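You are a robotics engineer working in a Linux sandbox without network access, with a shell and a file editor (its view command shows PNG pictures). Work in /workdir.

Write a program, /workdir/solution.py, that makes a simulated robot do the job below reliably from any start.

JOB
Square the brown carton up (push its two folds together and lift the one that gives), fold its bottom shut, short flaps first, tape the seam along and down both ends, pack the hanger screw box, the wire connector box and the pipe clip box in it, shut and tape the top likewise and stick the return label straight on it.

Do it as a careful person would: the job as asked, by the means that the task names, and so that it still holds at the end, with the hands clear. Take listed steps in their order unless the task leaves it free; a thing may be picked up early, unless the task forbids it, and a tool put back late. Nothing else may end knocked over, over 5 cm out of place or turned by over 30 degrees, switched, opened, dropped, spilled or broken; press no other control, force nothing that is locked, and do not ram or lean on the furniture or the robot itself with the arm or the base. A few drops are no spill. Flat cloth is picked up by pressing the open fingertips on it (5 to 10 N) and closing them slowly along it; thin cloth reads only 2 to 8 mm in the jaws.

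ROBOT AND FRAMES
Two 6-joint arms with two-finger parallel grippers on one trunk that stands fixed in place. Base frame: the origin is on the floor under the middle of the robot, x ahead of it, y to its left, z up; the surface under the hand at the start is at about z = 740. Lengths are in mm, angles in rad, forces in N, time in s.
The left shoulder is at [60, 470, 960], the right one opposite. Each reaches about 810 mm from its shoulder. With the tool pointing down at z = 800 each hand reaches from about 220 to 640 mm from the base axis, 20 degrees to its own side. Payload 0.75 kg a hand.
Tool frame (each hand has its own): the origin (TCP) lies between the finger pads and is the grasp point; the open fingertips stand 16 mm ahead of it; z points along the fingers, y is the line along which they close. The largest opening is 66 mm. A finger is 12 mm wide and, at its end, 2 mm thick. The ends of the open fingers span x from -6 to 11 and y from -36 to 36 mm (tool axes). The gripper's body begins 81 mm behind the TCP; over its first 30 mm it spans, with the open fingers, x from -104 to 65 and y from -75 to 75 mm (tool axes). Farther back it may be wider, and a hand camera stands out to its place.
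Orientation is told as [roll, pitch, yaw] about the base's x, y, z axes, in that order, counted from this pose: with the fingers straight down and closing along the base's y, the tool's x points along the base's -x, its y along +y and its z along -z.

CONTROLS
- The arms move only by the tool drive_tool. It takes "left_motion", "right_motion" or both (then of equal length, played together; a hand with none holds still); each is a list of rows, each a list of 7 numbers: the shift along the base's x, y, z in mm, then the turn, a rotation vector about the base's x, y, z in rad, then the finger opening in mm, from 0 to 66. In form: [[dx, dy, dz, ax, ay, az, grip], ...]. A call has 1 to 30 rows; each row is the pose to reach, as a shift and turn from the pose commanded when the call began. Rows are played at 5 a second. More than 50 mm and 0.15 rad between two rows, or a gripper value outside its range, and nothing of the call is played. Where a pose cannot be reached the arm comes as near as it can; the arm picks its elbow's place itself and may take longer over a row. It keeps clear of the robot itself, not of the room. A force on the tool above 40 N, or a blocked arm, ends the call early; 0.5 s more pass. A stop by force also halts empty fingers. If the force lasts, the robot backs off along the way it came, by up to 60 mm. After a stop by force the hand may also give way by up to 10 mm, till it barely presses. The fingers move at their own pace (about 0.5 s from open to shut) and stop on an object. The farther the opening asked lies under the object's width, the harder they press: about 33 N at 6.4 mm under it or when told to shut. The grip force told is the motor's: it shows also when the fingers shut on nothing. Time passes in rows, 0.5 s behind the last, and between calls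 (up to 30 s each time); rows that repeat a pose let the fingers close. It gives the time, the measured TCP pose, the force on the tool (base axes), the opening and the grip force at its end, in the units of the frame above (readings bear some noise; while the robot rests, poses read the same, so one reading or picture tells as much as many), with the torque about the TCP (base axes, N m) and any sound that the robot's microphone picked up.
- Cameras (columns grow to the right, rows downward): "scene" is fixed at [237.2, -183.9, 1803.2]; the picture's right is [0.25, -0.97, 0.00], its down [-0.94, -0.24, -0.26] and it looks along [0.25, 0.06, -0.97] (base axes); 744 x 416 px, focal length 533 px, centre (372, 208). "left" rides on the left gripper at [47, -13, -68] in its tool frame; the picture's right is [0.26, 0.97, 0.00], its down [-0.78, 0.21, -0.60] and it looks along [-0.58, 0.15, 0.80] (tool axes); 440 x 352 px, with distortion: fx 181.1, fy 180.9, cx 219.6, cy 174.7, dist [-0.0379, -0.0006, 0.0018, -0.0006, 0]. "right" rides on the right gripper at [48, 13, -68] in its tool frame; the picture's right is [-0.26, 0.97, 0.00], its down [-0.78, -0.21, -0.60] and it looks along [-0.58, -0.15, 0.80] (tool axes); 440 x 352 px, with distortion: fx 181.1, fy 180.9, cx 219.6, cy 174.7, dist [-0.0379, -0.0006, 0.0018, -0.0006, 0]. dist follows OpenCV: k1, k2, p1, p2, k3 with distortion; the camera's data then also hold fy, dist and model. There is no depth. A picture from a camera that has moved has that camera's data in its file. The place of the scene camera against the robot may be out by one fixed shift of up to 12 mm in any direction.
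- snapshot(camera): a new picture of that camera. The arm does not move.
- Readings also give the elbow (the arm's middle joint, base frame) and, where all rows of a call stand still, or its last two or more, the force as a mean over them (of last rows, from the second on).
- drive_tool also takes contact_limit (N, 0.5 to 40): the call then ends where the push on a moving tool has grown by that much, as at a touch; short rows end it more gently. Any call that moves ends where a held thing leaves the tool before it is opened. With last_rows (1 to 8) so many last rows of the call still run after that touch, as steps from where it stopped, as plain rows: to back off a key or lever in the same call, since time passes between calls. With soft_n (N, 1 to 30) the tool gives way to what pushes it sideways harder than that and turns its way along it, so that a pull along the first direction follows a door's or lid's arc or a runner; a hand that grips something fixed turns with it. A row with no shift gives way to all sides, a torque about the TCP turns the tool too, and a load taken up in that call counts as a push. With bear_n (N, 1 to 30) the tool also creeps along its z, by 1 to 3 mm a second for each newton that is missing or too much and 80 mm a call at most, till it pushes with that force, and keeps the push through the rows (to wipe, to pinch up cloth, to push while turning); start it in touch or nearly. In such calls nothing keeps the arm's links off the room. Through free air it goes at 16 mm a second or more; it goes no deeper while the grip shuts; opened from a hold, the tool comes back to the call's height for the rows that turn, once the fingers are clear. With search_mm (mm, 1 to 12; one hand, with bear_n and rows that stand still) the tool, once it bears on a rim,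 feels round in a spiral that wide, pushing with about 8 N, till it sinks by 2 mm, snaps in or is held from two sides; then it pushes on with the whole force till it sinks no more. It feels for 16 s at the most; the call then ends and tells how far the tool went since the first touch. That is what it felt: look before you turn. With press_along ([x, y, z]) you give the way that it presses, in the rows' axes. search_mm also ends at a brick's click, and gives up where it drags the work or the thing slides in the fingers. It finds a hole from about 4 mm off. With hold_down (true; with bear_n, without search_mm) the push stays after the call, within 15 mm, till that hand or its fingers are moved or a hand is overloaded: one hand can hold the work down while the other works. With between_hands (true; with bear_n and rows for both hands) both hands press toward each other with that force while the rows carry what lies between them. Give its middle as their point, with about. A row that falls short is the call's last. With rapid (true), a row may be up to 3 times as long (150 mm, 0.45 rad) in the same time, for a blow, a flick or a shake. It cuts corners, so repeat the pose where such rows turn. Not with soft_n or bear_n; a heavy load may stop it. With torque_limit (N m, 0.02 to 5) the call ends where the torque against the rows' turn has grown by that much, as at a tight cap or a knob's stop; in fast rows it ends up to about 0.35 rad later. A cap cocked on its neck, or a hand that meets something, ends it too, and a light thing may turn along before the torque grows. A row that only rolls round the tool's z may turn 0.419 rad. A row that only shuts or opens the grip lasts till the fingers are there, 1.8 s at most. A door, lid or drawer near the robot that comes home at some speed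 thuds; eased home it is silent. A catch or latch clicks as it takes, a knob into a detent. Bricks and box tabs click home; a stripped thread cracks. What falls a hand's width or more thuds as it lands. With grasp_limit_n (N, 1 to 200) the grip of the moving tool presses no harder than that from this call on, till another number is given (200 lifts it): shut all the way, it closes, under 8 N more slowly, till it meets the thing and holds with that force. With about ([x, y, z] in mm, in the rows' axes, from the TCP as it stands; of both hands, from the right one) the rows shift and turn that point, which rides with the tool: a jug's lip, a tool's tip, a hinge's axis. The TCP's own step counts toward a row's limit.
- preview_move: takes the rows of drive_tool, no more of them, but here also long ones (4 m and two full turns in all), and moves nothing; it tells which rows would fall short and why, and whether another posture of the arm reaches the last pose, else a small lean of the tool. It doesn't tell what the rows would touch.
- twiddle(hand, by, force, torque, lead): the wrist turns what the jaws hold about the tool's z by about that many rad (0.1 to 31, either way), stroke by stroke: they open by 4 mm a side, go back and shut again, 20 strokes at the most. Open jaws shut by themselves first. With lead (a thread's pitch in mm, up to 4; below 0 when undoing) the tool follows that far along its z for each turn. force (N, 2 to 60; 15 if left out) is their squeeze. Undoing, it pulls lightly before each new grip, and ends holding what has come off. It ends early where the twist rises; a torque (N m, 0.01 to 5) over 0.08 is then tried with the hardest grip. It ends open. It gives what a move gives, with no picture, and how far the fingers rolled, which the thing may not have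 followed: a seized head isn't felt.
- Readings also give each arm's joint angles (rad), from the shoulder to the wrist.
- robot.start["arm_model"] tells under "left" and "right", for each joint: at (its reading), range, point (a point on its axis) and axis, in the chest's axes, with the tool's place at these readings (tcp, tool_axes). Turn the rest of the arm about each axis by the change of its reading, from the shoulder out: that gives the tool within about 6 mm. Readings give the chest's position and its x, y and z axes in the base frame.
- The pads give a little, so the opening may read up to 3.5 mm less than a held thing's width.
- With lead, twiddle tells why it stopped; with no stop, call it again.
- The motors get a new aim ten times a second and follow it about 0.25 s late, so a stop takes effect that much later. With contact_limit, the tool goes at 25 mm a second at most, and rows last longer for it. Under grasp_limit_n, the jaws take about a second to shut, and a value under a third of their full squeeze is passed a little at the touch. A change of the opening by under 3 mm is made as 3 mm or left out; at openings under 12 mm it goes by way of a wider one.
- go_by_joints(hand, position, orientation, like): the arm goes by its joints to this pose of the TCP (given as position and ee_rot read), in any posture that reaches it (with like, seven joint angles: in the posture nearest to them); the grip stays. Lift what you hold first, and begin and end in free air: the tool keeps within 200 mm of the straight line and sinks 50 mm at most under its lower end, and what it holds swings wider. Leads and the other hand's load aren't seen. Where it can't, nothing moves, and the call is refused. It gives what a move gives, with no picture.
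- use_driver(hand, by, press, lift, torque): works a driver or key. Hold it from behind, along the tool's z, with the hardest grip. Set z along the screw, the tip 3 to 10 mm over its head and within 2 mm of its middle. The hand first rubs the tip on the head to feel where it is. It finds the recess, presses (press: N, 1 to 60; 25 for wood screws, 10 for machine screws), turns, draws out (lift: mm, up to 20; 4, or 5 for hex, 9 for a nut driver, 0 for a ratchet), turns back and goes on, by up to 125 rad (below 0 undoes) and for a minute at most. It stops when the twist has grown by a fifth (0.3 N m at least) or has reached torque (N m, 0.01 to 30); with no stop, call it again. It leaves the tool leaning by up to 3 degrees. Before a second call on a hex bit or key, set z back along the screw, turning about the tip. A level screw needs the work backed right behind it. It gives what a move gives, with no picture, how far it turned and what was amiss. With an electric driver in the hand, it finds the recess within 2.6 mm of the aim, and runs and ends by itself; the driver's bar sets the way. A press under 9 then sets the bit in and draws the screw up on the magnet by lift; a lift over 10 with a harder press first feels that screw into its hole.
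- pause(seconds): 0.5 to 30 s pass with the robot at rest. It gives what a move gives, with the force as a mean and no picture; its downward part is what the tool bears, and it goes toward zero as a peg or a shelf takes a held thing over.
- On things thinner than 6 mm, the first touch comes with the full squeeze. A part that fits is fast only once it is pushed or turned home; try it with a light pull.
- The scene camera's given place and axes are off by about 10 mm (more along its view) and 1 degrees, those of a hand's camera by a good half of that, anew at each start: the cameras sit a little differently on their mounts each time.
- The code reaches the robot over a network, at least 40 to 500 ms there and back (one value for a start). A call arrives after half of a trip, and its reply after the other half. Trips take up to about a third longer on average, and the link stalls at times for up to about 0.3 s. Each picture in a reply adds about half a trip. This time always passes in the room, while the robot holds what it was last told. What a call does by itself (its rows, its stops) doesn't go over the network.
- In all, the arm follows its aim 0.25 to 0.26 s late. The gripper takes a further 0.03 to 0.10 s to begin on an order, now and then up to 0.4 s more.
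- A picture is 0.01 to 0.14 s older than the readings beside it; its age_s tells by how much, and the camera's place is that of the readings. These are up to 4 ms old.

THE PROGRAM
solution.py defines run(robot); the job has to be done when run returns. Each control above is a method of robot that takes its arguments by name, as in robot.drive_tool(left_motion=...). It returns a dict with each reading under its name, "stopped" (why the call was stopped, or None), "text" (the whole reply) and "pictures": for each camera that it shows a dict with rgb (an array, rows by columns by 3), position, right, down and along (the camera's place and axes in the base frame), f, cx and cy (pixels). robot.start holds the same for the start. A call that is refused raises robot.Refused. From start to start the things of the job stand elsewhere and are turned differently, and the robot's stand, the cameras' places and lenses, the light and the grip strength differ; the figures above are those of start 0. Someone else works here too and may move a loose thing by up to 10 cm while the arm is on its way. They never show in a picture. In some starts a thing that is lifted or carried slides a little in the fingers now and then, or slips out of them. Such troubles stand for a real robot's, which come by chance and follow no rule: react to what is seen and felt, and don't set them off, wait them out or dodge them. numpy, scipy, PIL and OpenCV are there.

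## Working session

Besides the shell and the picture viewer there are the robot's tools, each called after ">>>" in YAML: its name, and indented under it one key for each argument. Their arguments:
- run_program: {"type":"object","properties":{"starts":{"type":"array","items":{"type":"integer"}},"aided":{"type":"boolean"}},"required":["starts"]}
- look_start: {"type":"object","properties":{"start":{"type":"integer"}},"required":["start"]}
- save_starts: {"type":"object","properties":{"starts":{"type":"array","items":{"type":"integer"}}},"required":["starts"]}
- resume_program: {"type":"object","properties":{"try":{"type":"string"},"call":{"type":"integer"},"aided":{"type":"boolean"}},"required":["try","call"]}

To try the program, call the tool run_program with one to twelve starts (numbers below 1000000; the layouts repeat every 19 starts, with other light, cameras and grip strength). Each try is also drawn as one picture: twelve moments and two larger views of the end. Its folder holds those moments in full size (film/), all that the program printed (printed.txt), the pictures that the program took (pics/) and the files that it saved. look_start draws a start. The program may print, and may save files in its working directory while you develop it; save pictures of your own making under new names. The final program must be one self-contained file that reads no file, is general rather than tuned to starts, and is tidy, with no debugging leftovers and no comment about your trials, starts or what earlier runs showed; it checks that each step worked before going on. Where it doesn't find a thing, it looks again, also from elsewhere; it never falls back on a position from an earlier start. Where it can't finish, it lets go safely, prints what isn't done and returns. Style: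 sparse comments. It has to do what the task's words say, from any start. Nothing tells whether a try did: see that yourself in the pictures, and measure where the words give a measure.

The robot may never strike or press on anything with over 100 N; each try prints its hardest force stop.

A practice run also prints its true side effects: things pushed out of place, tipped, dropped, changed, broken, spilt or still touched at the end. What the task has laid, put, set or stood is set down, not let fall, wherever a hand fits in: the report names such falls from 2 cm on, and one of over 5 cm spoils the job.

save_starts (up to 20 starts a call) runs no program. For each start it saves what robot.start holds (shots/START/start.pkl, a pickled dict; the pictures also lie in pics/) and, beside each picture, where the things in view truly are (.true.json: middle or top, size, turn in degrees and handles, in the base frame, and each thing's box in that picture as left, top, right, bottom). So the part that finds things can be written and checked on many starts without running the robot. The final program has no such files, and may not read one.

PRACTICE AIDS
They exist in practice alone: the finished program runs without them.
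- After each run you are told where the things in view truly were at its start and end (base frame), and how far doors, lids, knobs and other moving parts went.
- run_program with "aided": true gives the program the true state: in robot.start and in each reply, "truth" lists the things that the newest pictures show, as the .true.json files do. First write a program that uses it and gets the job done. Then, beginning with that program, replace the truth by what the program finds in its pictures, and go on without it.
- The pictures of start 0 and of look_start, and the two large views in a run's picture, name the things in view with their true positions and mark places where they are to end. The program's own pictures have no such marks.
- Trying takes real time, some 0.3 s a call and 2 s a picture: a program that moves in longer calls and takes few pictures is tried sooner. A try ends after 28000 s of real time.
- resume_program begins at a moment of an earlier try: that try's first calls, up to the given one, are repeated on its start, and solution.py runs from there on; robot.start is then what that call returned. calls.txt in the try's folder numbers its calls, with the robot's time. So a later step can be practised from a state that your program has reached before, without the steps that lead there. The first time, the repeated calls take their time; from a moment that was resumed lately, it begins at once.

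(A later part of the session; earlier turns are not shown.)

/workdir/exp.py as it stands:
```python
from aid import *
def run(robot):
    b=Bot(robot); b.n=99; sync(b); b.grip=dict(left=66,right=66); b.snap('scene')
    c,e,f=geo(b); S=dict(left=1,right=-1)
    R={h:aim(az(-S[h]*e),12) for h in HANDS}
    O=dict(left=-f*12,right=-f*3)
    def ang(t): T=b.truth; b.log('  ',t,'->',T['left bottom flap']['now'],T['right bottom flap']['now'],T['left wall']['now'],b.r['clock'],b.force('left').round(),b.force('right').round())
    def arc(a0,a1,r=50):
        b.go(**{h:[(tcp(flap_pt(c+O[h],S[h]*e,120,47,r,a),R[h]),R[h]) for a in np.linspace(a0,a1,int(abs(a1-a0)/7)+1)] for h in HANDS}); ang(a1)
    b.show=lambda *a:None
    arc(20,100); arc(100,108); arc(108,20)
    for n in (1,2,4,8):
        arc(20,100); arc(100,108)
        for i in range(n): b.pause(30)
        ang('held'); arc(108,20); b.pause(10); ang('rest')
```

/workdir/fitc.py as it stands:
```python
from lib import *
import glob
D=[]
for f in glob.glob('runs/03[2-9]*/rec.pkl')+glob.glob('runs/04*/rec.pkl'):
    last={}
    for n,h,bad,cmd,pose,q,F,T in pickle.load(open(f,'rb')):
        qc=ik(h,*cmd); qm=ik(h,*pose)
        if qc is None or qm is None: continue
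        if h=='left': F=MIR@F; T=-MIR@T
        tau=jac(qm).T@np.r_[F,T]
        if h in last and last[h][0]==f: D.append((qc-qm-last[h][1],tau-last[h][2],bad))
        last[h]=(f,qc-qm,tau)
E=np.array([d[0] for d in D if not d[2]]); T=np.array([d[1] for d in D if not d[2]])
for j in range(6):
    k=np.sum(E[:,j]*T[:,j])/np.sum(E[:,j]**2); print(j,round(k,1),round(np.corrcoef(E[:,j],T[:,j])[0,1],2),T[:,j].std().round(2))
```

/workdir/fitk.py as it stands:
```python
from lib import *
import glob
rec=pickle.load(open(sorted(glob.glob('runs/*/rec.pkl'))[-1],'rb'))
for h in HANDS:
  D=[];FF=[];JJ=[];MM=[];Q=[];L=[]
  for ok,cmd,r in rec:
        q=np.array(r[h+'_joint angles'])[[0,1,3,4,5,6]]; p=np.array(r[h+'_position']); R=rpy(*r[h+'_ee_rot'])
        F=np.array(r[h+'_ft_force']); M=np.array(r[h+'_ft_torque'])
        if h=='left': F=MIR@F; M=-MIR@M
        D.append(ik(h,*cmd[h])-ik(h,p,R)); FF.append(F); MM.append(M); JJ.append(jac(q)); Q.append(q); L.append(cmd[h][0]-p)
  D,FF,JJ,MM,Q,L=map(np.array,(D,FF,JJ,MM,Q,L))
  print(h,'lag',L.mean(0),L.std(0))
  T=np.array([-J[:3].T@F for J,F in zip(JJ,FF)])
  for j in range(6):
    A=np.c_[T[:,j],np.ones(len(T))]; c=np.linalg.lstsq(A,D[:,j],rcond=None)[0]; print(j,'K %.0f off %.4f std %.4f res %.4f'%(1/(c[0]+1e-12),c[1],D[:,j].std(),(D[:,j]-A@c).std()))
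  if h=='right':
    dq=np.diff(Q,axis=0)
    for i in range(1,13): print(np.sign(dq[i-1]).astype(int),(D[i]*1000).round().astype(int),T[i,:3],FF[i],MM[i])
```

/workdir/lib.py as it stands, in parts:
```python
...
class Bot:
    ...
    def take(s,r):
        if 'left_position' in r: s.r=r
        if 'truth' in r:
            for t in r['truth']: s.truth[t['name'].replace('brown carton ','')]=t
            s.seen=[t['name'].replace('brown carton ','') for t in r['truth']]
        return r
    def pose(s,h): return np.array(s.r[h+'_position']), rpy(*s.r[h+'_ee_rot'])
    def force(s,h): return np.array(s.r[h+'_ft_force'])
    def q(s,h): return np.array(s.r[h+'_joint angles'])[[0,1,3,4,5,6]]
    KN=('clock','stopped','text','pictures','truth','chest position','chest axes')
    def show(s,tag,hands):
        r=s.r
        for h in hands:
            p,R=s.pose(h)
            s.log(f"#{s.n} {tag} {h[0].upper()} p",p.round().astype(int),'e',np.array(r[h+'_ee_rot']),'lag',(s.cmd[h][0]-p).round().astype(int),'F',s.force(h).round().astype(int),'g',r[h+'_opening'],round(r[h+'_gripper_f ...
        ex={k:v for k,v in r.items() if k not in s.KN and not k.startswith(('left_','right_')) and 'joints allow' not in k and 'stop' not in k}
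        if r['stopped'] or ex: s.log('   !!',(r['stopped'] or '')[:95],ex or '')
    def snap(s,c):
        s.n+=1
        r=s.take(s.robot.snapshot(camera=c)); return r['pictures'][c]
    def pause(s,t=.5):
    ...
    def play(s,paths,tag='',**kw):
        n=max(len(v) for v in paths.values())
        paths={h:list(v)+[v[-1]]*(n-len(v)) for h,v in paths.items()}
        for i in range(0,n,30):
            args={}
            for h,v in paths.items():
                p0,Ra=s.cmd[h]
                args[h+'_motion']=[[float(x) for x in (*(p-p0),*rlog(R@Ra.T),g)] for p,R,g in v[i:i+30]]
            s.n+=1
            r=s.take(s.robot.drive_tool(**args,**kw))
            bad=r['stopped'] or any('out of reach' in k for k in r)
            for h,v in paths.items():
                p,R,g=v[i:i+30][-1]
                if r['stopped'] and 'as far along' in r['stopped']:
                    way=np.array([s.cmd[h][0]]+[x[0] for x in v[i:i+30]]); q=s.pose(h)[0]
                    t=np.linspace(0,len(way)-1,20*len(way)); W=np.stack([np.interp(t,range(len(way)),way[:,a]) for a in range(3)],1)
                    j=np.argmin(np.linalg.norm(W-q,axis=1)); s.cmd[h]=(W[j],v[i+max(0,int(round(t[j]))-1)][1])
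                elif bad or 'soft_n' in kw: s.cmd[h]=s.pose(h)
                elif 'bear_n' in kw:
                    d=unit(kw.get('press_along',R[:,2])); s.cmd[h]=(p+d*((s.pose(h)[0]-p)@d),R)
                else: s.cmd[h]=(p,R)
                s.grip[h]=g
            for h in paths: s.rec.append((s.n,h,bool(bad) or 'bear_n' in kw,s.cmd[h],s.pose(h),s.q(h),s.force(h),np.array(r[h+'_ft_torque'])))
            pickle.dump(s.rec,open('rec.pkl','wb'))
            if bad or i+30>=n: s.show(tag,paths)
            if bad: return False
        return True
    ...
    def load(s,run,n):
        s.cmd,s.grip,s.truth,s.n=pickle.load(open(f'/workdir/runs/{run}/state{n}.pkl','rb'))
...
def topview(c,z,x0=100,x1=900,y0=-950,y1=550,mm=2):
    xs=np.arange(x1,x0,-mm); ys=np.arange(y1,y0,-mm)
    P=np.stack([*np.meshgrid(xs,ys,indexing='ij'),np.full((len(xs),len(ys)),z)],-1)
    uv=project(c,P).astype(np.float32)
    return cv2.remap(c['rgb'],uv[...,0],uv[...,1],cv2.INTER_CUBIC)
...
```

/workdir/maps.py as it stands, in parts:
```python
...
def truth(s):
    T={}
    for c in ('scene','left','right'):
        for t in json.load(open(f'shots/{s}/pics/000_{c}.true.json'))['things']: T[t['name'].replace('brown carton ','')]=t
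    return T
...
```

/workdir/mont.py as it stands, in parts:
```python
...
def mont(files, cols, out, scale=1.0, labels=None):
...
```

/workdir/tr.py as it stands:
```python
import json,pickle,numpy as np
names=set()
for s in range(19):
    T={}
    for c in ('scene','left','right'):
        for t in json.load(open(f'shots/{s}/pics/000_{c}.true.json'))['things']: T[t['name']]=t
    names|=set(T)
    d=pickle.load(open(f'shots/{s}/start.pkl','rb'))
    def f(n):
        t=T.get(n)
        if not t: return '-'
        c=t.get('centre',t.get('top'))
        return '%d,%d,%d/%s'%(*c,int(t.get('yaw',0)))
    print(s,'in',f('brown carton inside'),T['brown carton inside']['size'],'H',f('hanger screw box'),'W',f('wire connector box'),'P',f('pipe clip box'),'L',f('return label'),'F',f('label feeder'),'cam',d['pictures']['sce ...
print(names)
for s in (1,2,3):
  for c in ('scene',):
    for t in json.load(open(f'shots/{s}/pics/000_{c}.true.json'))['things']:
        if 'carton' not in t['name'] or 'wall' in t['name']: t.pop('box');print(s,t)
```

View /workdir/start0/pics/000_scene.png

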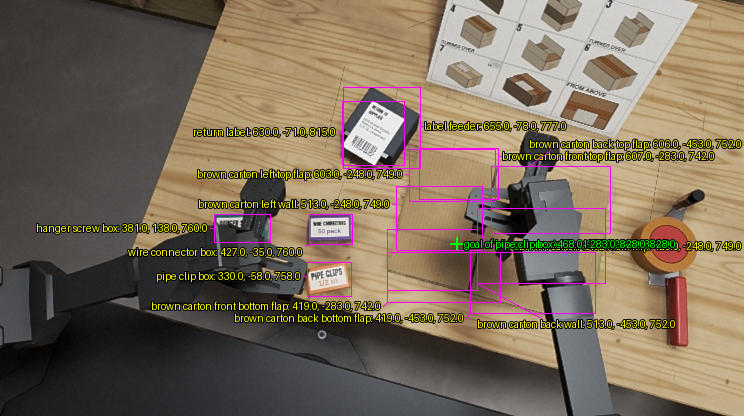

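```bash
cd /workdir; cat shots/5/pics/000_scene.true.json | python3 -c "
import json,sys
d=json.load(sys.stdin)
for t in (d if isinstance(d,list) else d.get('things',d)): print(t)
"; ls runs | tail -50 | paste -sd' '; ls runs/037_start5 runs/037_start5/film; cat mont.py maps.py
```

```text
{'name': 'hanger screw box', 'centre': [398.0, 162.0, 760.0], 'size': [105.0, 55.0, 40.0], 'yaw': 84.0, 'tilt': 0, 'foot_top_z': [740.0, 780.0], 'box': [186, 176, 251, 237]}
{'name': 'brown carton inside', 'top': [475.0, -165.0, 828.0], 'size': [228.0, 158.0], 'yaw': -90.0}
{'name': 'wire connector box', 'centre': [503.0, 227.0, 760.0], 'size': [85.0, 52.0, 40.0], 'yaw': -74.0, 'tilt': 0, 'foot_top_z': [740.0, 780.0], 'box': [199, 123, 254, 167]}
{'name': 'pipe clip box', 'centre': [512.0, 92.0, 758.0], 'size': [80.0, 50.0, 36.0], 'yaw': 139.0, 'tilt': 0, 'foot_top_z': [740.0, 776.0], 'box': [262, 160, 310, 199]}
{'name': 'return label', 'centre': [620.0, 80.0, 815.0], 'size': [76.0, 114.0, 0.0], 'yaw': -90.0, 'tilt': 0, 'foot_top_z': [814.0, 816.0], 'box': [288, 94, 357, 162]}
{'name': 'brown carton left bottom flap', 'centre': [430.0, -130.0, 749.0], 'handles': [[395.0, -157.0, 750.0]], 'moves': 'turns', 'axis': [0.0, -1.0, 0.03], 'pivot': [473.0, -130.0, 749.0], 'now': 0.0, 'shut_open': [90.0, 0.0], 'box': [321, 246, 408, 328]}
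{'name': 'brown carton front bottom flap', 'centre': [426.0, -165.0, 742.0], 'handles': [[391.0, -126.0, 742.0]], 'moves': 'turns', 'axis': [0.0, 1.0, 0.0], 'pivot': [469.0, -165.0, 742.0], 'now': 0.0, 'shut_open': [90.0, 0.0], 'box': [373, 291, 413, 353]}
{'name': 'brown carton left wall', 'centre': [520.0, -130.0, 749.0], 'moves': 'turns', 'axis': [-1.0, 0.0, 0.0], 'pivot': [520.0, -215.0, 750.0], 'now': 2.0, 'shut_open': [90.0, 0.0], 'box': [352, 198, 437, 289]}
{'name': 'brown carton back bottom flap', 'centre': [426.0, -335.0, 752.0], 'handles': [[391.0, -374.0, 752.0]], 'moves': 'turns', 'axis': [0.0, -1.0, 0.0], 'pivot': [469.0, -335.0, 752.0], 'now': 0.0, 'shut_open': [90.0, 0.0], 'box': [383, 292, 523, 411]}
{'name': 'brown carton back wall', 'centre': [520.0, -335.0, 752.0], 'moves': 'turns', 'axis': [-1.0, 0.0, 0.0], 'pivot': [520.0, -455.0, 750.0], 'now': 178.0, 'shut_open': [90.0, 0.0], 'box': [408, 245, 553, 369]}
{'name': 'brown carton left top flap', 'centre': [610.0, -130.0, 749.0], 'handles': [[645.0, -130.0, 749.0]], 'moves': 'turns', 'axis': [0.0, 1.0, -0.03], 'pivot': [567.0, -130.0, 749.0], 'now': 0.0, 'shut_open': [90.0, 0.0], 'box': [364, 164, 461, 246]}
{'name': 'brown carton front top flap', 'centre': [614.0, -165.0, 742.0], 'handles': [[649.0, -165.0, 742.0]], 'moves': 'turns', 'axis': [0.0, -1.0, 0.0], 'pivot': [571.0, -165.0, 742.0], 'now': 0.0, 'shut_open': [90.0, 0.0], 'box': [389, 164, 463, 246]}
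{'name': 'label feeder', 'centre': [646.0, 80.0, 777.0], 'size': [120.0, 118.0, 75.0], 'yaw': -90.0, 'tilt': 0, 'foot_top_z': [740.0, 815.0], 'box': [290, 79, 375, 169]}
{'name': 'brown carton back top flap', 'centre': [614.0, -335.0, 752.0], 'handles': [[649.0, -335.0, 752.0]], 'moves': 'turns', 'axis': [0.0, 1.0, 0.0], 'pivot': [571.0, -335.0, 752.0], 'now': 0.0, 'shut_open': [90.0, 0.0], 'box': [441, 210, 574, 319]}
002_start0 003_start0 004_start5 005_start5 006_start5 007_start5 008_start5 009_start5 010_start5 011_start5 012_start4 013_start5 014_start5 015_start5 016_start5 017_start12 018_start12 019_start12 020_start12 021_start12 022_start5 023_start5 024_start5 025_start5 026_start5 027_start5 028_start5 029_start5 030_start5 031_start5 032_start5 033_start5 034_start5 035_start5 036_start5 037_start5 038_start5 039_start5 040_start5 041_start5 042_start5
runs/037_start5:
calls.txt
film
film.png
log.txt
pics
printed.txt
rec.pkl
solution.py
state204.pkl
state210.pkl
state218.pkl

runs/037_start5/film:
00_355s.png
01_355s.png
02_357s.png
03_357s.png
04_357s.png
05_357s.png
06_374s.png
07_374s.png
08_390s.png
09_390s.png
10_391s.png
11_391s.png
import sys, cv2, numpy as np
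def mont(files, cols, out, scale=1.0, labels=None):
    ims=[cv2.imread(f) if isinstance(f,str) else f for f in files]
    ims=[cv2.resize(i,None,fx=scale,fy=scale,interpolation=cv2.INTER_CUBIC if scale>1 else cv2.INTER_AREA) for i in ims]
    h=max(i.shape[0] for i in ims); w=max(i.shape[1] for i in ims)
    rows=(len(ims)+cols-1)//cols
    M=np.zeros((rows*h,cols*w,3),np.uint8)
    for k,i in enumerate(ims):
        r,c=divmod(k,cols); M[r*h:r*h+i.shape[0],c*w:c*w+i.shape[1]]=i
        lab=labels[k] if labels else (files[k][-28:] if isinstance(files[k],str) else str(k))
        cv2.putText(M,lab,(c*w+3,r*h+14),cv2.FONT_HERSHEY_SIMPLEX,0.45,(0,255,255),1)
    cv2.imwrite(out,M)
if __name__=='__main__':
    mont(sys.argv[4:],int(sys.argv[2]),sys.argv[1],float(sys.argv[3]))
from lib import *
from mont import mont
def truth(s):
    T={}
    for c in ('scene','left','right'):
        for t in json.load(open(f'shots/{s}/pics/000_{c}.true.json'))['things']: T[t['name'].replace('brown carton ','')]=t
    return T
if __name__=='__main__':
    ims=[]
    for s in range(19):
        d=pickle.load(open(f'shots/{s}/start.pkl','rb'))
        im=topview(d['pictures']['scene'],745,150,850,-850,500,mm=4.3)[...,::-1].copy()
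        f=lambda x,y:(int((500-y)/4.3),int((850-x)/4.3))
        for y in (470,-470): cv2.circle(im,f(60,y),int(600/4.3),(0,255,0),1)
        cv2.line(im,f(150,0),f(850,0),(255,0,0),1); cv2.line(im,f(400,500),f(400,-850),(255,0,0),1)
        ims.append(im)
    mont(ims,4,'v/a.png',1,[str(s) for s in range(19)])
```

View /workdir/runs/037_start5/film.png

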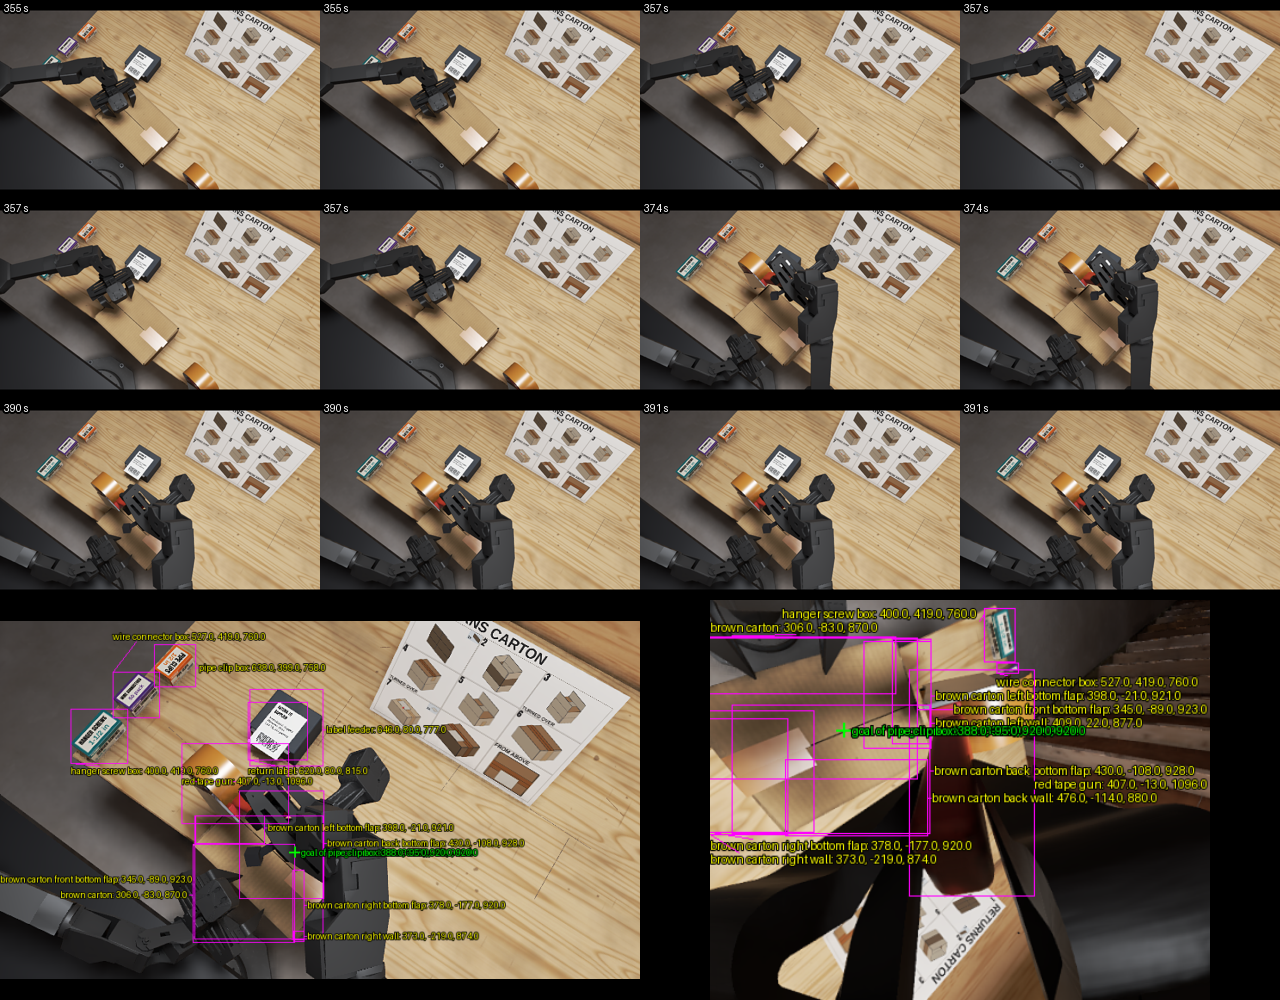

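```bash
cd /workdir; cat runs/037_start5/printed.txt | tail -5; cat runs/041_start5/log.txt | cut -c1-200 | tail -40; cat runs/032_start5/log.txt | cut -c1-200 | tail -12
```

```text
#160  R p [ 328 -363 1124] e [ 0.86  0.02 -0.26] lag [-3  0  6] F [8 0 1] g 21.6 32
   roller [-111.    0.   71.] phi 39 ax 3 True [389.0, -84.0, 919.0] -104.0
#161  R p [ 325 -373 1124] e [ 0.86  0.02 -0.26] lag [-2  0  7] F [ 6  0 -2] g 21.6 32
   roller [-122.   -3.   71.] phi 39 ax 4 True [389.0, -84.0, 919.0] -104.0
#162  R p [ 324 -382 1124] e [ 0.86  0.02 -0.27] lag [-2  2  6] F [ 6 -1 -1] g 21.6 33
   roller [-133.    1.   68.] phi 40 ax 3 True [389.0, -84.0, 919.0] -104.0
#163  R p [ 322 -385 1116] e [ 0.86  0.02 -0.26] lag [-1  3  6] F [ 6 -3  0] g 21.6 33
   roller [-141.   -1.   57.] phi 41 ax 3 True [389.0, -84.0, 919.0] -104.0
#164  R p [ 323 -384 1110] e [ 0.85  0.02 -0.27] lag [0 5 5] F [ 4 -4  2] g 21.6 32
   roller [-141.   -1.   49.] phi 41 ax 3 True [389.0, -84.0, 919.0] -104.0
#165  R p [ 325 -376 1101] e [ 0.85  0.02 -0.27] lag [0 5 6] F [ 2 -2  1] g 22.0 33
   roller [-142.    1.   32.] phi 44 ax 3 True [389.0, -84.0, 919.0] -104.0
#166  R p [ 325 -372 1094] e [ 0.85  0.01 -0.27] lag [0 5 6] F [ 2 -3  0] g 22.4 33
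   roller [-141.    1.   23.] phi 45 ax 3 True [389.0, -84.0, 919.0] -104.0
#167  R p [ 324 -370 1083] e [ 0.85  0.01 -0.27] lag [2 5 7] F [ 2 -3  1] g 22.4 33
   roller [-141.   -0.   11.] phi 46 ax 3 True [389.0, -84.0, 919.0] -104.0
#168  R p [ 324 -370 1074] e [ 0.84  0.01 -0.27] lag [1 5 7] F [ 0 -3  1] g 22.4 33
   roller [-141.   -1.    2.] phi 46 ax 3 True [389.0, -84.0, 919.0] -104.0
#169  R p [ 325 -370 1064] e [ 0.84  0.01 -0.27] lag [2 6 7] F [ 0 -3  2] g 22.4 33
   roller [-142.    1.   -9.] phi 46 ax 3 True [389.0, -84.0, 919.0] -104.0
#170  R p [ 326 -371 1055] e [ 0.84  0.01 -0.27] lag [1 7 6] F [ 0 -5  3] g 22.4 33
   roller [-143.    5.  -19.] phi 46 ax 2 True [389.0, -84.0, 919.0] -104.0
#171  R p [ 324 -371 1044] e [ 0.84  0.01 -0.28] lag [1 8 6] F [ 1 -6  3] g 22.6 33
   !!  {'heard': 'snap'}
   roller [-148.    3.  -32.] phi 47 ax 2 True [392.0, -83.0, 919.0] -103.0
#173  R p [ 318 -379 1044] e [ 0.85  0.01 -0.26] lag [0 1 6] F [ 4  0 -1] g 22.6 33
   roller [-153.   -3.  -30.] phi 46 ax 2 True [392.0, -83.0, 919.0] -103.0
#174  R p [ 313 -399 1044] e [ 0.86  0.01 -0.26] lag [2 0 6] F [-2  4 -3] g 22.6 33
   roller [-172.   -4.  -28.] phi 46 ax 2 True [392.0, -83.0, 919.0] -103.0
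#175  R p [ 309 -414 1041] e [ 0.86  0.02 -0.26] lag [ 5 -1  8] F [-6  4 -8] g 22.6 33
   roller [-187.   -6.  -29.] phi 46 ax 2 True [392.0, -83.0, 919.0] -103.0
#176  R p [ 309 -430 1044] e [ 0.86  0.02 -0.26] lag [4 0 7] F [-6  5 -8] g 22.6 33
   roller [-202.   -2.  -26.] phi 46 ax 2 True [392.0, -83.0, 919.0] -103.0
#177  R p [ 307 -445 1043] e [ 0.86  0.02 -0.26] lag [3 0 8] F [-6  4 -8] g 22.6 33
   roller [-217.    0.  -28.] phi 46 ax 2 True [392.0, -83.0, 919.0] -103.0
#178  R p [ 303 -458 1045] e [ 0.86  0.02 -0.26] lag [ 3 -1  7] F [-4  6 -8] g 22.6 33
   roller [-231.   -1.  -25.] phi 46 ax 2 True [392.0, -83.0, 919.0] -103.0
#179  R p [ 299 -474 1045] e [ 0.87  0.02 -0.27] lag [ 3 -1  6] F [-5  7 -8] g 22.6 33
   roller [-244.   -1.  -23.] phi 45 ax 2 True [392.0, -83.0, 919.0] -103.0
#180  R p [ 384 -465 1035] e [ 0.94  0.03 -0.24] lag [ 5 -1  8] F [-8  3 -5] g 22.6 33
#140  R p [ 381 -640  998] e [0.01 0.   0.  ] lag [-1  0  2] F [0 1 3] g 50.2 0
#142  R p [ 440 -630  811] e [0.01 0.02 0.17] lag [ 8 -1  6] F [-9  4  2] g 50.2 0
#143  R p [ 449 -631  815] e [0.   0.   0.18] lag [7 0 8] F [-8  2 -1] g 50.2 0
#144  R p [ 454 -633  772] e [-0.01 -0.01  0.18] lag [2 2 1] F [ 2 -2  4] g 50.2 0
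#145  R p [ 455 -633  771] e [-0.01 -0.01  0.17] lag [2 3 2] F [ 2 -2  6] g 21.6 33
#146  R p [ 516 -619 1055] e [0.01 0.03 0.17] lag [ 1  1 12] F [-18   5 -12] g 21.6 33
   gun  foot 797.0 c [-38.  20. 101.] h [-7.  1. 13.] in [388.0, -80.0, 923.0] -105.0
#147  R p [ 517 -619 1056] e [0.01 0.03 0.17] lag [ 0  1 11] F [-17   5 -11] g 21.8 11
   gun  foot 789.0 c [  0.  21. 110.] h [-5.  1. 17.] in [388.0, -80.0, 923.0] -105.0
#148  R p [ 517 -620 1056] e [0.01 0.03 0.17] lag [ 0  1 11] F [ 5 -2  1] g 21.6 32
   gun  foot 789.0 c [  0.  20. 110.] h [-5.  2. 18.] in [388.0, -80.0, 923.0] -105.0
    in=[388.0, -80.0, 923.0]/-105 W=[87.7] B(lrfb)= 93 92 90 90 T= - 1 - - bw [437.0, -226.0, 886.0]
```

```bash
cd /workdir; ls v; ls runs/032_start5/pics | tail; python3 -c "
from lib import *
from mont import mont
import glob
f=sorted(glob.glob('runs/032_start5/pics/*right.png'))
print(f)
ims=[]
for s in (0,3,9,12):
    d=pickle.load(open(f'shots/{s}/start.pkl','rb'))
    from maps import truth
    t=truth(s).get('red tape gun')
    if t is None: continue
    c=t['centre']
    ims.append(topview(d['pictures']['scene'],770,c[0]-180,c[0]+180,c[1]-110,c[1]+110,mm=.75)[...,::-1].copy())
ims.append(cv2.imread(f[-1])[::-1,::-1].copy())
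mont(ims,3,'v/a.png',1)
"
```

```text
a.png
b.png
c.png
169_scene.json
169_scene.png
175_left.json
175_left.png
177_scene.json
177_scene.png
180_right.json
180_right.png
189_scene.json
189_scene.png
['runs/032_start5/pics/180_right.png']
```

View /workdir/v/a.png

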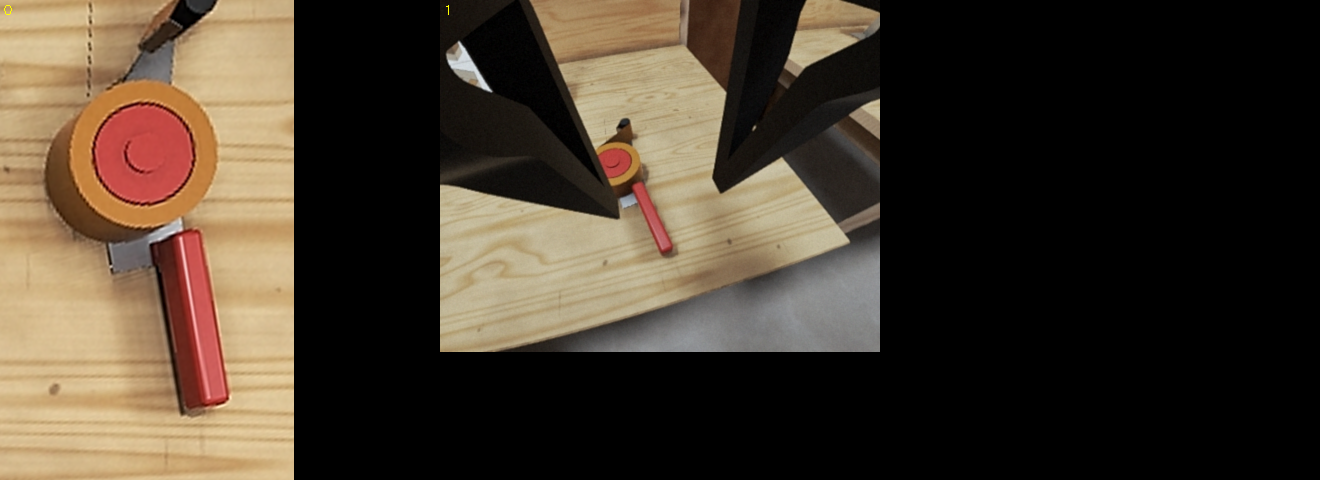

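```bash
mkdir -p /workdir/src /workdir/old; cd /workdir; mv exp.py fitc.py fitk.py tr.py old/; cat > src/a_base.py <<'EOF'
"""Erect, tape, pack, shut and label a carton with two arms (mm, degrees, N)."""
import itertools

import cv2
import numpy as np

X, Y, Z = np.eye(3)
HANDS = ('left', 'right')
SIDE = {'left': 1, 'right': -1}
DOWN = np.diag([-1., 1, -1])
TABLE = 740.
TIP, WRIST = 16., 199.7
UPPER, FORE, CRANK = np.hypot(300, 60), 300., np.arctan2(60, 300)
RANGE = np.array([[-3.05, 3.05], [-1.81, 1.22], [.04, 3.1], [-3.05, 3.05], [.1, 2.19], [-3.05, 3.05]])
SHOULDER = {h: np.array([60., 470 * SIDE[h], 960]) for h in HANDS}


class Failed(Exception):
    """A step that did not work out."""


# ---------------------------------------------------------------- geometry

def vec(*a):
    return np.array(a, float)


def norm(v):
    return float(np.linalg.norm(v))


def unit(v):
    return v / np.linalg.norm(v)


def sin(a):
    return np.sin(np.radians(a))


def cos(a):
    return np.cos(np.radians(a))


def wrap(a, period=360):
    return (a + period / 2) % period - period / 2


def heading(a):
    return vec(cos(a), sin(a), 0)


def azimuth(v):
    return np.degrees(np.arctan2(v[1], v[0]))


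def level(p, z):
    return vec(p[0], p[1], z)


def rotation(v):
    return cv2.Rodrigues(np.array(v, float))[0]


def turn(axis, a):
    return rotation(axis * np.radians(a))


def rotvec(R):
    v = vec(R[2, 1] - R[1, 2], R[0, 2] - R[2, 0], R[1, 0] - R[0, 1]) / 2
    s, c = norm(v), (np.trace(R) - 1) / 2
    return v * np.arctan2(s, c) / s if s > 1e-9 else cv2.Rodrigues(R)[0].ravel()


def aim(az, tilt, roll=0):
    """Tool that points down, swung up by tilt toward az; at roll 0 its camera is underneath."""
    return turn(Z, az) @ turn(-Y, tilt) @ DOWN @ turn(Z, roll)


def tip_at(p, R):
    return p - TIP * R[:, 2], R


def joints(hand, p, R):
    """Joint angles for a tool pose; a pose too far away gets the stretched arm."""
    w = p - WRIST * R[:, 2] - SHOULDER[hand]
    d = np.clip(norm(w), 30, UPPER + FORE - .01)
    waist, rise = np.arctan2(w[1], w[0]), np.arctan2(norm(w[:2]), w[2])
    upper = rise - np.arccos((d * d + UPPER ** 2 - FORE ** 2) / (2 * d * UPPER)) - CRANK
    fore = rise + np.arccos((d * d + FORE ** 2 - UPPER ** 2) / (2 * d * FORE))
    M = (rotation(Z * waist) @ rotation(Y * fore)).T @ R
    return vec(waist, upper, fore - upper, np.arctan2(M[1, 2], M[0, 2]),
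               np.arccos(np.clip(M[2, 2], -1, 1)), np.arctan2(M[2, 1], -M[2, 0]))


def tool_pose(hand, q):
    p, R = SHOULDER[hand], np.eye(3)
    links = (0 * Z, vec(60, 0, 300), FORE * Z, 0 * Z, 0 * Z, WRIST * Z)
    for axis, link, a in zip((Z, Y, Y, Z, Y, Z), links, q):
        R = R @ rotation(axis * a)
        p = p + R @ link
    return p, R


def stretch(hand, p, R):
    return norm(p - WRIST * R[:, 2] - SHOULDER[hand])


def reaches(hand, p, R, limit=592):
    q = joints(hand, p, R)
    return stretch(hand, p, R) < limit and np.all(q > RANGE[:, 0] + .06) and np.all(q < RANGE[:, 1] - .06)


def within_reach(hand, p, R, limit=596):
    """The pose, drawn level toward the shoulder as far as the arm needs."""
    w = p - WRIST * R[:, 2] - SHOULDER[hand]
    over = norm(w[:2]) - np.sqrt(max(limit ** 2 - w[2] ** 2, 0))
    return p - max(over, 0) * unit(level(w, 0)), R


def blend(a, b, t):
    return a[0] + t * (b[0] - a[0]), rotation(t * rotvec(b[1] @ a[1].T)) @ a[1]


def row_count(a, b, step, swing):
    return max(1, int(np.ceil(max(norm(b[0] - a[0]) / step, norm(rotvec(b[1] @ a[1].T)) / swing))))


# ---------------------------------------------------------------- moving

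HOME = {h: (vec(290, 470 * SIDE[h], 1090), DOWN) for h in HANDS}


class Arms:
    """Keeps track of the commanded poses and turns poses into rows."""

    def __init__(self, robot):
        self.robot, self.read = robot, robot.start
        self.cmd = {h: self.pose(h) for h in HANDS}
        self.jaws = {h: 66. for h in HANDS}
        self.sounds = []

    def call(self, control, **args):
        reply = getattr(self.robot, control)(**args)
        if 'left_position' in reply:
            self.read = reply
        if reply.get('heard'):
            self.sounds.append(str(reply['heard']))
        return reply

    def snap(self, camera):
        return self.call('snapshot', camera=camera)['pictures'][camera]

    def pose(self, hand):
        r, p, y = self.read[hand + '_ee_rot']
        return vec(*self.read[hand + '_position']), rotation(Z * y) @ rotation(Y * p) @ rotation(X * r) @ DOWN

    def tip(self, hand):
        p, R = self.pose(hand)
        return p + TIP * R[:, 2]

    def opening(self, hand):
        return self.read[hand + '_opening']

    def force(self, hand):
        return vec(*self.read[hand + '_ft_force'])

    def sync(self, *hands):
        for h in hands:
            self.cmd[h] = self.pose(h)

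    def play(self, paths, **options):
        """Drive through lists of poses, one a row; False if the robot stopped short."""
        n = max(len(path) for path in paths.values())
        paths = {h: path + path[-1:] * (n - len(path)) for h, path in paths.items()}
        for i in range(0, n, 30):
            part = {h: path[i:i + 30] for h, path in paths.items()}
            rows = {h + '_motion': [[*map(float, p - self.cmd[h][0]), *map(float, rotvec(R @ self.cmd[h][1].T)),
                                     float(self.jaws[h])] for p, R in part[h]] for h in part}
            reply = self.call('drive_tool', **rows, **options)
            if reply['stopped'] or any('out of reach' in key for key in reply):
                self.sync(*part)
                return False
            for h in part:
                p, R = part[h][-1]
                if 'bear_n' in options:
                    d = unit(vec(*options.get('press_along', R[:, 2])))
                    p = p + d * ((self.pose(h)[0] - p) @ d)
                self.cmd[h] = p, R
        return True

    def go(self, ways, step=35, swing=.12, rest=0, **options):
        """Straight lines through the given poses of each hand, in step with each other."""
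        ways = {h: [self.cmd[h]] + (way if isinstance(way, list) else [way]) for h, way in ways.items()}
        paths = {h: [] for h in ways}
        for k in range(1, max(len(way) for way in ways.values())):
            legs = {h: (way[min(k - 1, len(way) - 1)], way[min(k, len(way) - 1)]) for h, way in ways.items()}
            n = max(row_count(*leg, step, swing) for leg in legs.values())
            for h, leg in legs.items():
                paths[h] += [blend(*leg, j / n) for j in range(1, n + 1)]
        return self.play({h: path + path[-1:] * rest for h, path in paths.items()}, **options)

    def shift(self, hand, by, **options):
        p, R = self.cmd[hand]
        return self.go({hand: within_reach(hand, p + by, R)}, **options)

    def travel(self, ways):
        """Through free air, evenly in the joints, so that no joint runs into its stop."""
        paths = {}
        for h, way in ways.items():
            path = [self.cmd[h]]
            for goal in way if isinstance(way, list) else [way]:
                a, b = joints(h, *path[-1]), joints(h, *within_reach(h, *goal))
                fine = [tool_pose(h, a + t * (b - a)) for t in np.linspace(0, 1, 13)]
                n = max(row_count(u, v, 45 / 12, .135 / 12) for u, v in zip(fine, fine[1:]))
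                path += [tool_pose(h, a + j / n * (b - a)) for j in range(1, n + 1)]
            paths[h] = path[1:]
        if not self.go(paths, step=49, swing=.148):
            raise Failed('an arm was stopped on its way')

    def home(self, *hands):
        self.travel({h: HOME[h] for h in hands or HANDS})

    def settle(self, goals, tolerance=2.5, tries=2):
        """Take out the lag of the soft joints."""
        for _ in range(tries):
            off = {h: goal[0] - self.pose(h)[0] for h, goal in goals.items()}
            if max(map(norm, off.values())) < tolerance:
                break
            self.go({h: within_reach(h, self.cmd[h][0] + off[h] * min(1, 30 / (norm(off[h]) + .1)),
                                     goals[h][1] @ self.pose(h)[1].T @ self.cmd[h][1], 603) for h in goals})

    def grip(self, hand, width, force=200, rows=3):
        self.jaws[hand] = width
        self.go({hand: self.cmd[hand]}, rest=rows, grasp_limit_n=force)

    def press(self, hand, force, along=-Z, tries=5, **options):
        """Creep until the tool bears on something with that force."""
        for _ in range(tries):
            before = self.pose(hand)[0]
            self.go({hand: self.cmd[hand]}, rest=9, bear_n=force, press_along=list(map(float, along)), **options)
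            if (self.pose(hand)[0] - before) @ along < 2:
                return True
        return False

    def track(self, hand, poses, lead=0., most=.2, **options):
        """Follow poses one call each, leading with the waist by as much as it lags."""
        for p, R in poses:
            arm = level(p - SHOULDER[hand], 0)
            Q = rotation(Z * lead)
            if not self.go({hand: (SHOULDER[hand] + Q @ (p - SHOULDER[hand]), Q @ R)}, **options):
                break
            lead = np.clip(lead + .9 * (p - self.pose(hand)[0]) @ np.cross(Z, arm) / (arm @ arm), -most, most)
        return lead
EOF
cat > dev.py <<'EOF'
"""Harness: logging, truth, saving and resuming. Not part of the final program."""
import sys, os, glob, pickle, json, time, traceback, types
import numpy as np
np.set_printoptions(precision=1, suppress=True, linewidth=220)
def source(): return '\n\n'.join(open(f).read() for f in sorted(glob.glob('/workdir/src/[a-z]_*.py')))
def load():
    m=types.ModuleType('sol'); sys.modules['sol']=m
    for f in sorted(glob.glob('/workdir/src/[a-z]_*.py')): exec(compile(open(f).read(),f,'exec'),m.__dict__)
    return m
def key(r): return '%.1f_%.0f_%.0f'%(r['clock'],r['left_position'][0],r['right_position'][0])
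def run(robot):
    S=load(); cfg={}
    exec(compile(open('/workdir/cfg.py').read(),'cfg','exec'),S.__dict__)
    logf=open('log.txt','a'); t0=time.time()
    def log(*a): print(*[np.round(x,1) if isinstance(x,(float,np.ndarray)) else x for x in a],file=logf,flush=True)
    S.log=log; S.print=log
    I=lambda v:'('+','.join('%.0f'%x for x in v)+')'
    S.I=I
    class Dev(S.Aided if hasattr(S,'Aided') else S.Job):
        n=0; npic=0; verbose=True
        def call(s,control,**a):
            before={h:s.pose(h) for h in S.HANDS}
            r=super().call(control,**a); s.n+=1
            if 'truth' in r and control=='snapshot':
                s.seen=[t['name'].replace('brown carton ','') for t in r['truth']]
                s.truth={**s.truth,**dict(zip(s.seen,r['truth']))}
            if control=='snapshot':
                s.npic+=1; c=a['camera']; who=[f.name for f in traceback.extract_stack() if f.filename.startswith('/workdir/src') or f.filename=='cfg']
                pic={k:v for k,v in r['pictures'][c].items() if k!='rgb'}
                import cv2; os.makedirs('p',exist_ok=True); cv2.imwrite(f'p/{s.n:04d}_{c}.png',r['pictures'][c]['rgb'][...,::-1])
                pickle.dump(dict(pic=pic,truth=r.get('truth'),who=who,pose={h:s.pose(h) for h in S.HANDS},jaws=dict(s.jaws),step=s.stepname),open(f'p/{s.n:04d}_{c}.pkl','wb'))
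            if control=='drive_tool':
                ex={k:v for k,v in r.items() if k not in ('clock','stopped','text','pictures','truth','chest position','chest axes') and not k.startswith(('left_','right_')) and 'joints allow' not in k and 'stop' not in k}
                txt=''
                for h in S.HANDS:
                    if h+'_motion' in a:
                        want=s.cmd[h][0]+np.array(a[h+'_motion'][-1][:3])
                        txt+=f" {h[0].upper()}{I(s.pose(h)[0])} lag{I(want-s.pose(h)[0])} F{I(s.force(h))} g{s.opening(h):.0f}"
                opt=''.join(f' {k[:4]}{v}' for k,v in a.items() if k in('bear_n','contact_limit'))
                bad=(' !!'+r['stopped'][:70] if r['stopped'] else '')+(' '+str(ex)[:150] if ex else '')
                print(f'#{s.n}{txt}{opt}{bad}',file=logf,flush=True)
            return r
    if robot.start['clock']>0:
        fs=sorted(glob.glob(f'/workdir/runs/*/st_*_{key(robot.start)}.pkl'),key=os.path.getmtime)
        if not fs: raise SystemExit('no state '+key(robot.start))
        job=Dev.__new__(Dev); job.__dict__.update(pickle.load(open(fs[-1],'rb'))); job.robot=robot; job.read=robot.start
    else:
        job=Dev(robot); job.truth={t['name'].replace('brown carton ',''):t for t in robot.start.get('truth',[])}; job.seen=list(job.truth); job.stepname=''
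    def mark(name):
        job.stepname=name
        pickle.dump({k:v for k,v in job.__dict__.items() if k not in('robot','mark')},open(f'st_{job.n}_{key(job.read)}.pkl','wb'))
        log(f'== {name} @call {job.n} pics {job.npic} clock {job.read["clock"]:.0f} real {time.time()-t0:.0f}')
    job.mark=mark
    try: S.main(job)
    except Exception: log(traceback.format_exc()[-900:])
    mark('end')
EOF
cat > solution.py <<'EOF'
import sys
sys.path.insert(0, '/workdir')
from dev import run
EOF
head -c 900 runs/041_start5/calls.txt; python3 - <<'EOF'
import pickle
d=pickle.load(open('/workdir/shots/5/start.pkl','rb'))
print(d.keys()); print(d['arm_model']['left']); print({k:(v if k!='rgb' else v.shape) for k,v in d['pictures']['left'].items()})
import numpy as np
for s in range(19):
    d=pickle.load(open(f'/workdir/shots/{s}/start.pkl','rb')); print(s,d['chest position'],d['left_position'],d['right_position'],np.round(d['pictures']['scene']['position']),round(d['pictures']['scene']['f']),d['pictures']['scene']['rgb'].shape)
EOF
```

```text
1 2.4 s drive_tool
2 2.5 s snapshot
3 5.8 s drive_tool
4 6.8 s drive_tool
5 7.6 s drive_tool
6 8.8 s drive_tool
7 11.8 s drive_tool
8 12.8 s drive_tool
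9 15.8 s drive_tool
10 17.7 s drive_tool
11 19.9 s drive_tool
12 21.1 s drive_tool
13 24.8 s drive_tool
14 25.9 s drive_tool
15 26.7 s drive_tool
16 27.9 s drive_tool
17 30.4 s drive_tool
18 31.4 s drive_tool
19 34.0 s drive_tool
20 35.9 s drive_tool
21 37.1 s drive_tool
22 38.3 s drive_tool
23 40.7 s drive_tool
24 41.8 s drive_tool
25 42.7 s drive_tool
26 43.7 s drive_tool
27 44.9 s drive_tool
28 47.4 s drive_tool
29 48.4 s drive_tool
30 50.8 s drive_tool
31 52.6 s drive_tool
32 54.5 s drive_tool
33 55.7 s drive_tool
34 55.8 s snapshot
35 58.7 s drive_tool
36 61.7 s drive_tool
37 64.1 s drive_tool
38 65.2 s drive_tool
39 65.3 s snapshot
40 69.6 s drive_tool
41 72.2 s drive_tool
42 74.8 s drive_tool
43 77.4 s drive_tool
44 80.1 s drive_todict_keys(['stopped', 'text', 'clock', 'left_position', 'left_ee_rot', 'left_ft_force', 'left_ft_torque', 'left_opening', 'left_gripper_force', 'left_joint angles', 'left_elbow', 'right_position', 'right_ee_rot', 'right_ft_force', 'right_ft_torque', 'right_opening', 'right_gripper_force', 'right_joint angles', 'right_elbow', 'chest position', 'chest axes', 'pictures', 'arm_model'])
{'at': [0.8985, 0.24923, 0.0, 1.44478, 0.00157, 1.46451, 0.89413], 'range': [[-3.05433, 3.05433], [-1.81514, 1.22173], [0.0, 0.0], [0.03491, 3.10669], [-3.05433, 3.05433], [-1.8326, 2.19911], [-3.05433, 3.05433]], 'point': [[60.0, 470.0, -48.0], [60.0, 470.0, 0.0], [60.0, 470.0, 0.0], [142.0, 366.9, 276.0], [265.6, 211.6, 251.5], [327.4, 134.0, 239.2], [326.2, 135.3, 134.5]], 'axis': [[0.0, 0.0, -1.0], [0.7824, 0.6228, 0.0], [0.0, 0.0, 0.0], [0.7824, 0.6228, 0.0], [-0.618, 0.7765, 0.1229], [0.7823, 0.6229, -0.0016], [0.0117, -0.0122, 0.9999]], 'slides': [False, False, False, False, False, False, False], 'tcp': [325.2, 136.4, 39.5], 'tool_axes': [[-0.9999, 0.0033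, 0.011], [0.0035, 0.9999, 0.0122], [-0.011, 0.0122, -0.9999]]}
{'position': array([ 277.4,  122.5, 1068.1]), 'right': array([-0.253 ,  0.9674,  0.0131]), 'down': array([0.783 , 0.1969, 0.5901]), 'along': array([ 0.5683,  0.1596, -0.8072]), 'f': 181.1, 'cx': 219.6, 'cy': 174.7, 'fy': 180.9, 'dist': array([-0.0379, -0.0006,  0.0018, -0.0006,  0.    ]), 'model': 'radial', 'age_s': 0.043, 'rgb': (352, 440, 3)}
0 [0.0, 0.1, 960.0] [288.9, 0.8, 1062.6] [446.2, -332.1, 1023.8] [ 237. -184. 1803.] 533 (416, 744, 3)
1 [-0.1, 0.0, 960.0] [336.4, 106.0, 1026.3] [307.7, -173.2, 1058.1] [ 358.  206. 1729.] 375 (416, 744, 3)
2 [0.1, 0.1, 959.9] [283.4, 55.0, 1078.7] [345.2, -234.1, 1050.1] [ 178.    0. 1761.] 399 (416, 744, 3)
3 [-0.0, 0.0, 959.9] [351.3, -2.9, 978.5] [346.2, -355.2, 1027.7] [ 349.  286. 2129.] 535 (416, 744, 3)
4 [-0.1, 0.1, 959.9] [402.8, 585.0, 983.7] [385.2, -384.8, 975.4] [ 333.  373. 1912.] 559 (416, 744, 3)
5 [-0.1, -0.1, 959.9] [325.2, 136.3, 999.3] [325.2, -135.8, 1013.1] [ 261. -235. 1775.] 563 (416, 744, 3)
6 [-0.0, -0.1, 960.1] [285.5, -29.1, 949.5] [375.4, -458.7, 1010.3] [ 230. -154. 1768.] 348 (416, 744, 3)
7 [-0.0, -0.1, 960.1] [284.7, -39.9, 949.8] [276.4, -384.5, 1021.9] [ 237. -310. 1825.] 543 (416, 744, 3)
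8 [-0.0, -0.0, 959.9] [285.1, 45.0, 1060.0] [382.6, -362.0, 982.8] [ 173.   11. 1821.] 343 (416, 744, 3)
9 [-0.2, 0.0, 960.0] [280.3, 68.5, 1067.1] [394.2, -317.7, 1041.7] [ 184.  -48. 1728.] 408 (416, 744, 3)
10 [0.0, -0.0, 959.9] [341.2, 88.5, 989.3] [456.1, -358.2, 1022.7] [ 376.  145. 1804.] 356 (416, 744, 3)
11 [0.0, 0.1, 960.0] [330.9, 122.9, 1029.6] [443.0, -314.2, 993.8] [ 403.  -29. 1826.] 372 (416, 744, 3)
12 [-0.1, -0.0, 960.0] [343.3, 80.5, 1020.0] [422.8, -312.3, 990.9] [ 249. -230. 1776.] 556 (416, 744, 3)
13 [-0.0, -0.1, 960.1] [284.3, 48.1, 1064.4] [352.5, -222.9, 973.8] [ 180.   26. 2141.] 505 (416, 744, 3)
14 [0.0, -0.2, 959.9] [281.3, 64.4, 1072.7] [347.4, -231.3, 1039.9] [ 367.   -5. 1805.] 340 (416, 744, 3)
15 [0.0, -0.0, 960.0] [286.3, 30.7, 1057.7] [455.5, -326.5, 975.2] [ 266. -169. 1795.] 410 (416, 744, 3)
16 [0.1, -0.0, 959.9] [285.7, 34.1, 1045.9] [400.5, -327.8, 1014.5] [ 100. -307. 1760.] 542 (416, 744, 3)
17 [0.1, 0.1, 960.0] [288.2, 15.8, 1081.1] [378.5, -292.0, 1063.6] [ 316. -232. 1806.] 376 (416, 744, 3)
18 [0.1, -0.1, 959.9] [380.3, 171.3, 996.8] [264.5, -115.9, 1070.0] [ 393. -232. 1788.] 508 (416, 744, 3)
```

```bash
cd /workdir; python3 maps.py
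```

```text
(no output)
```

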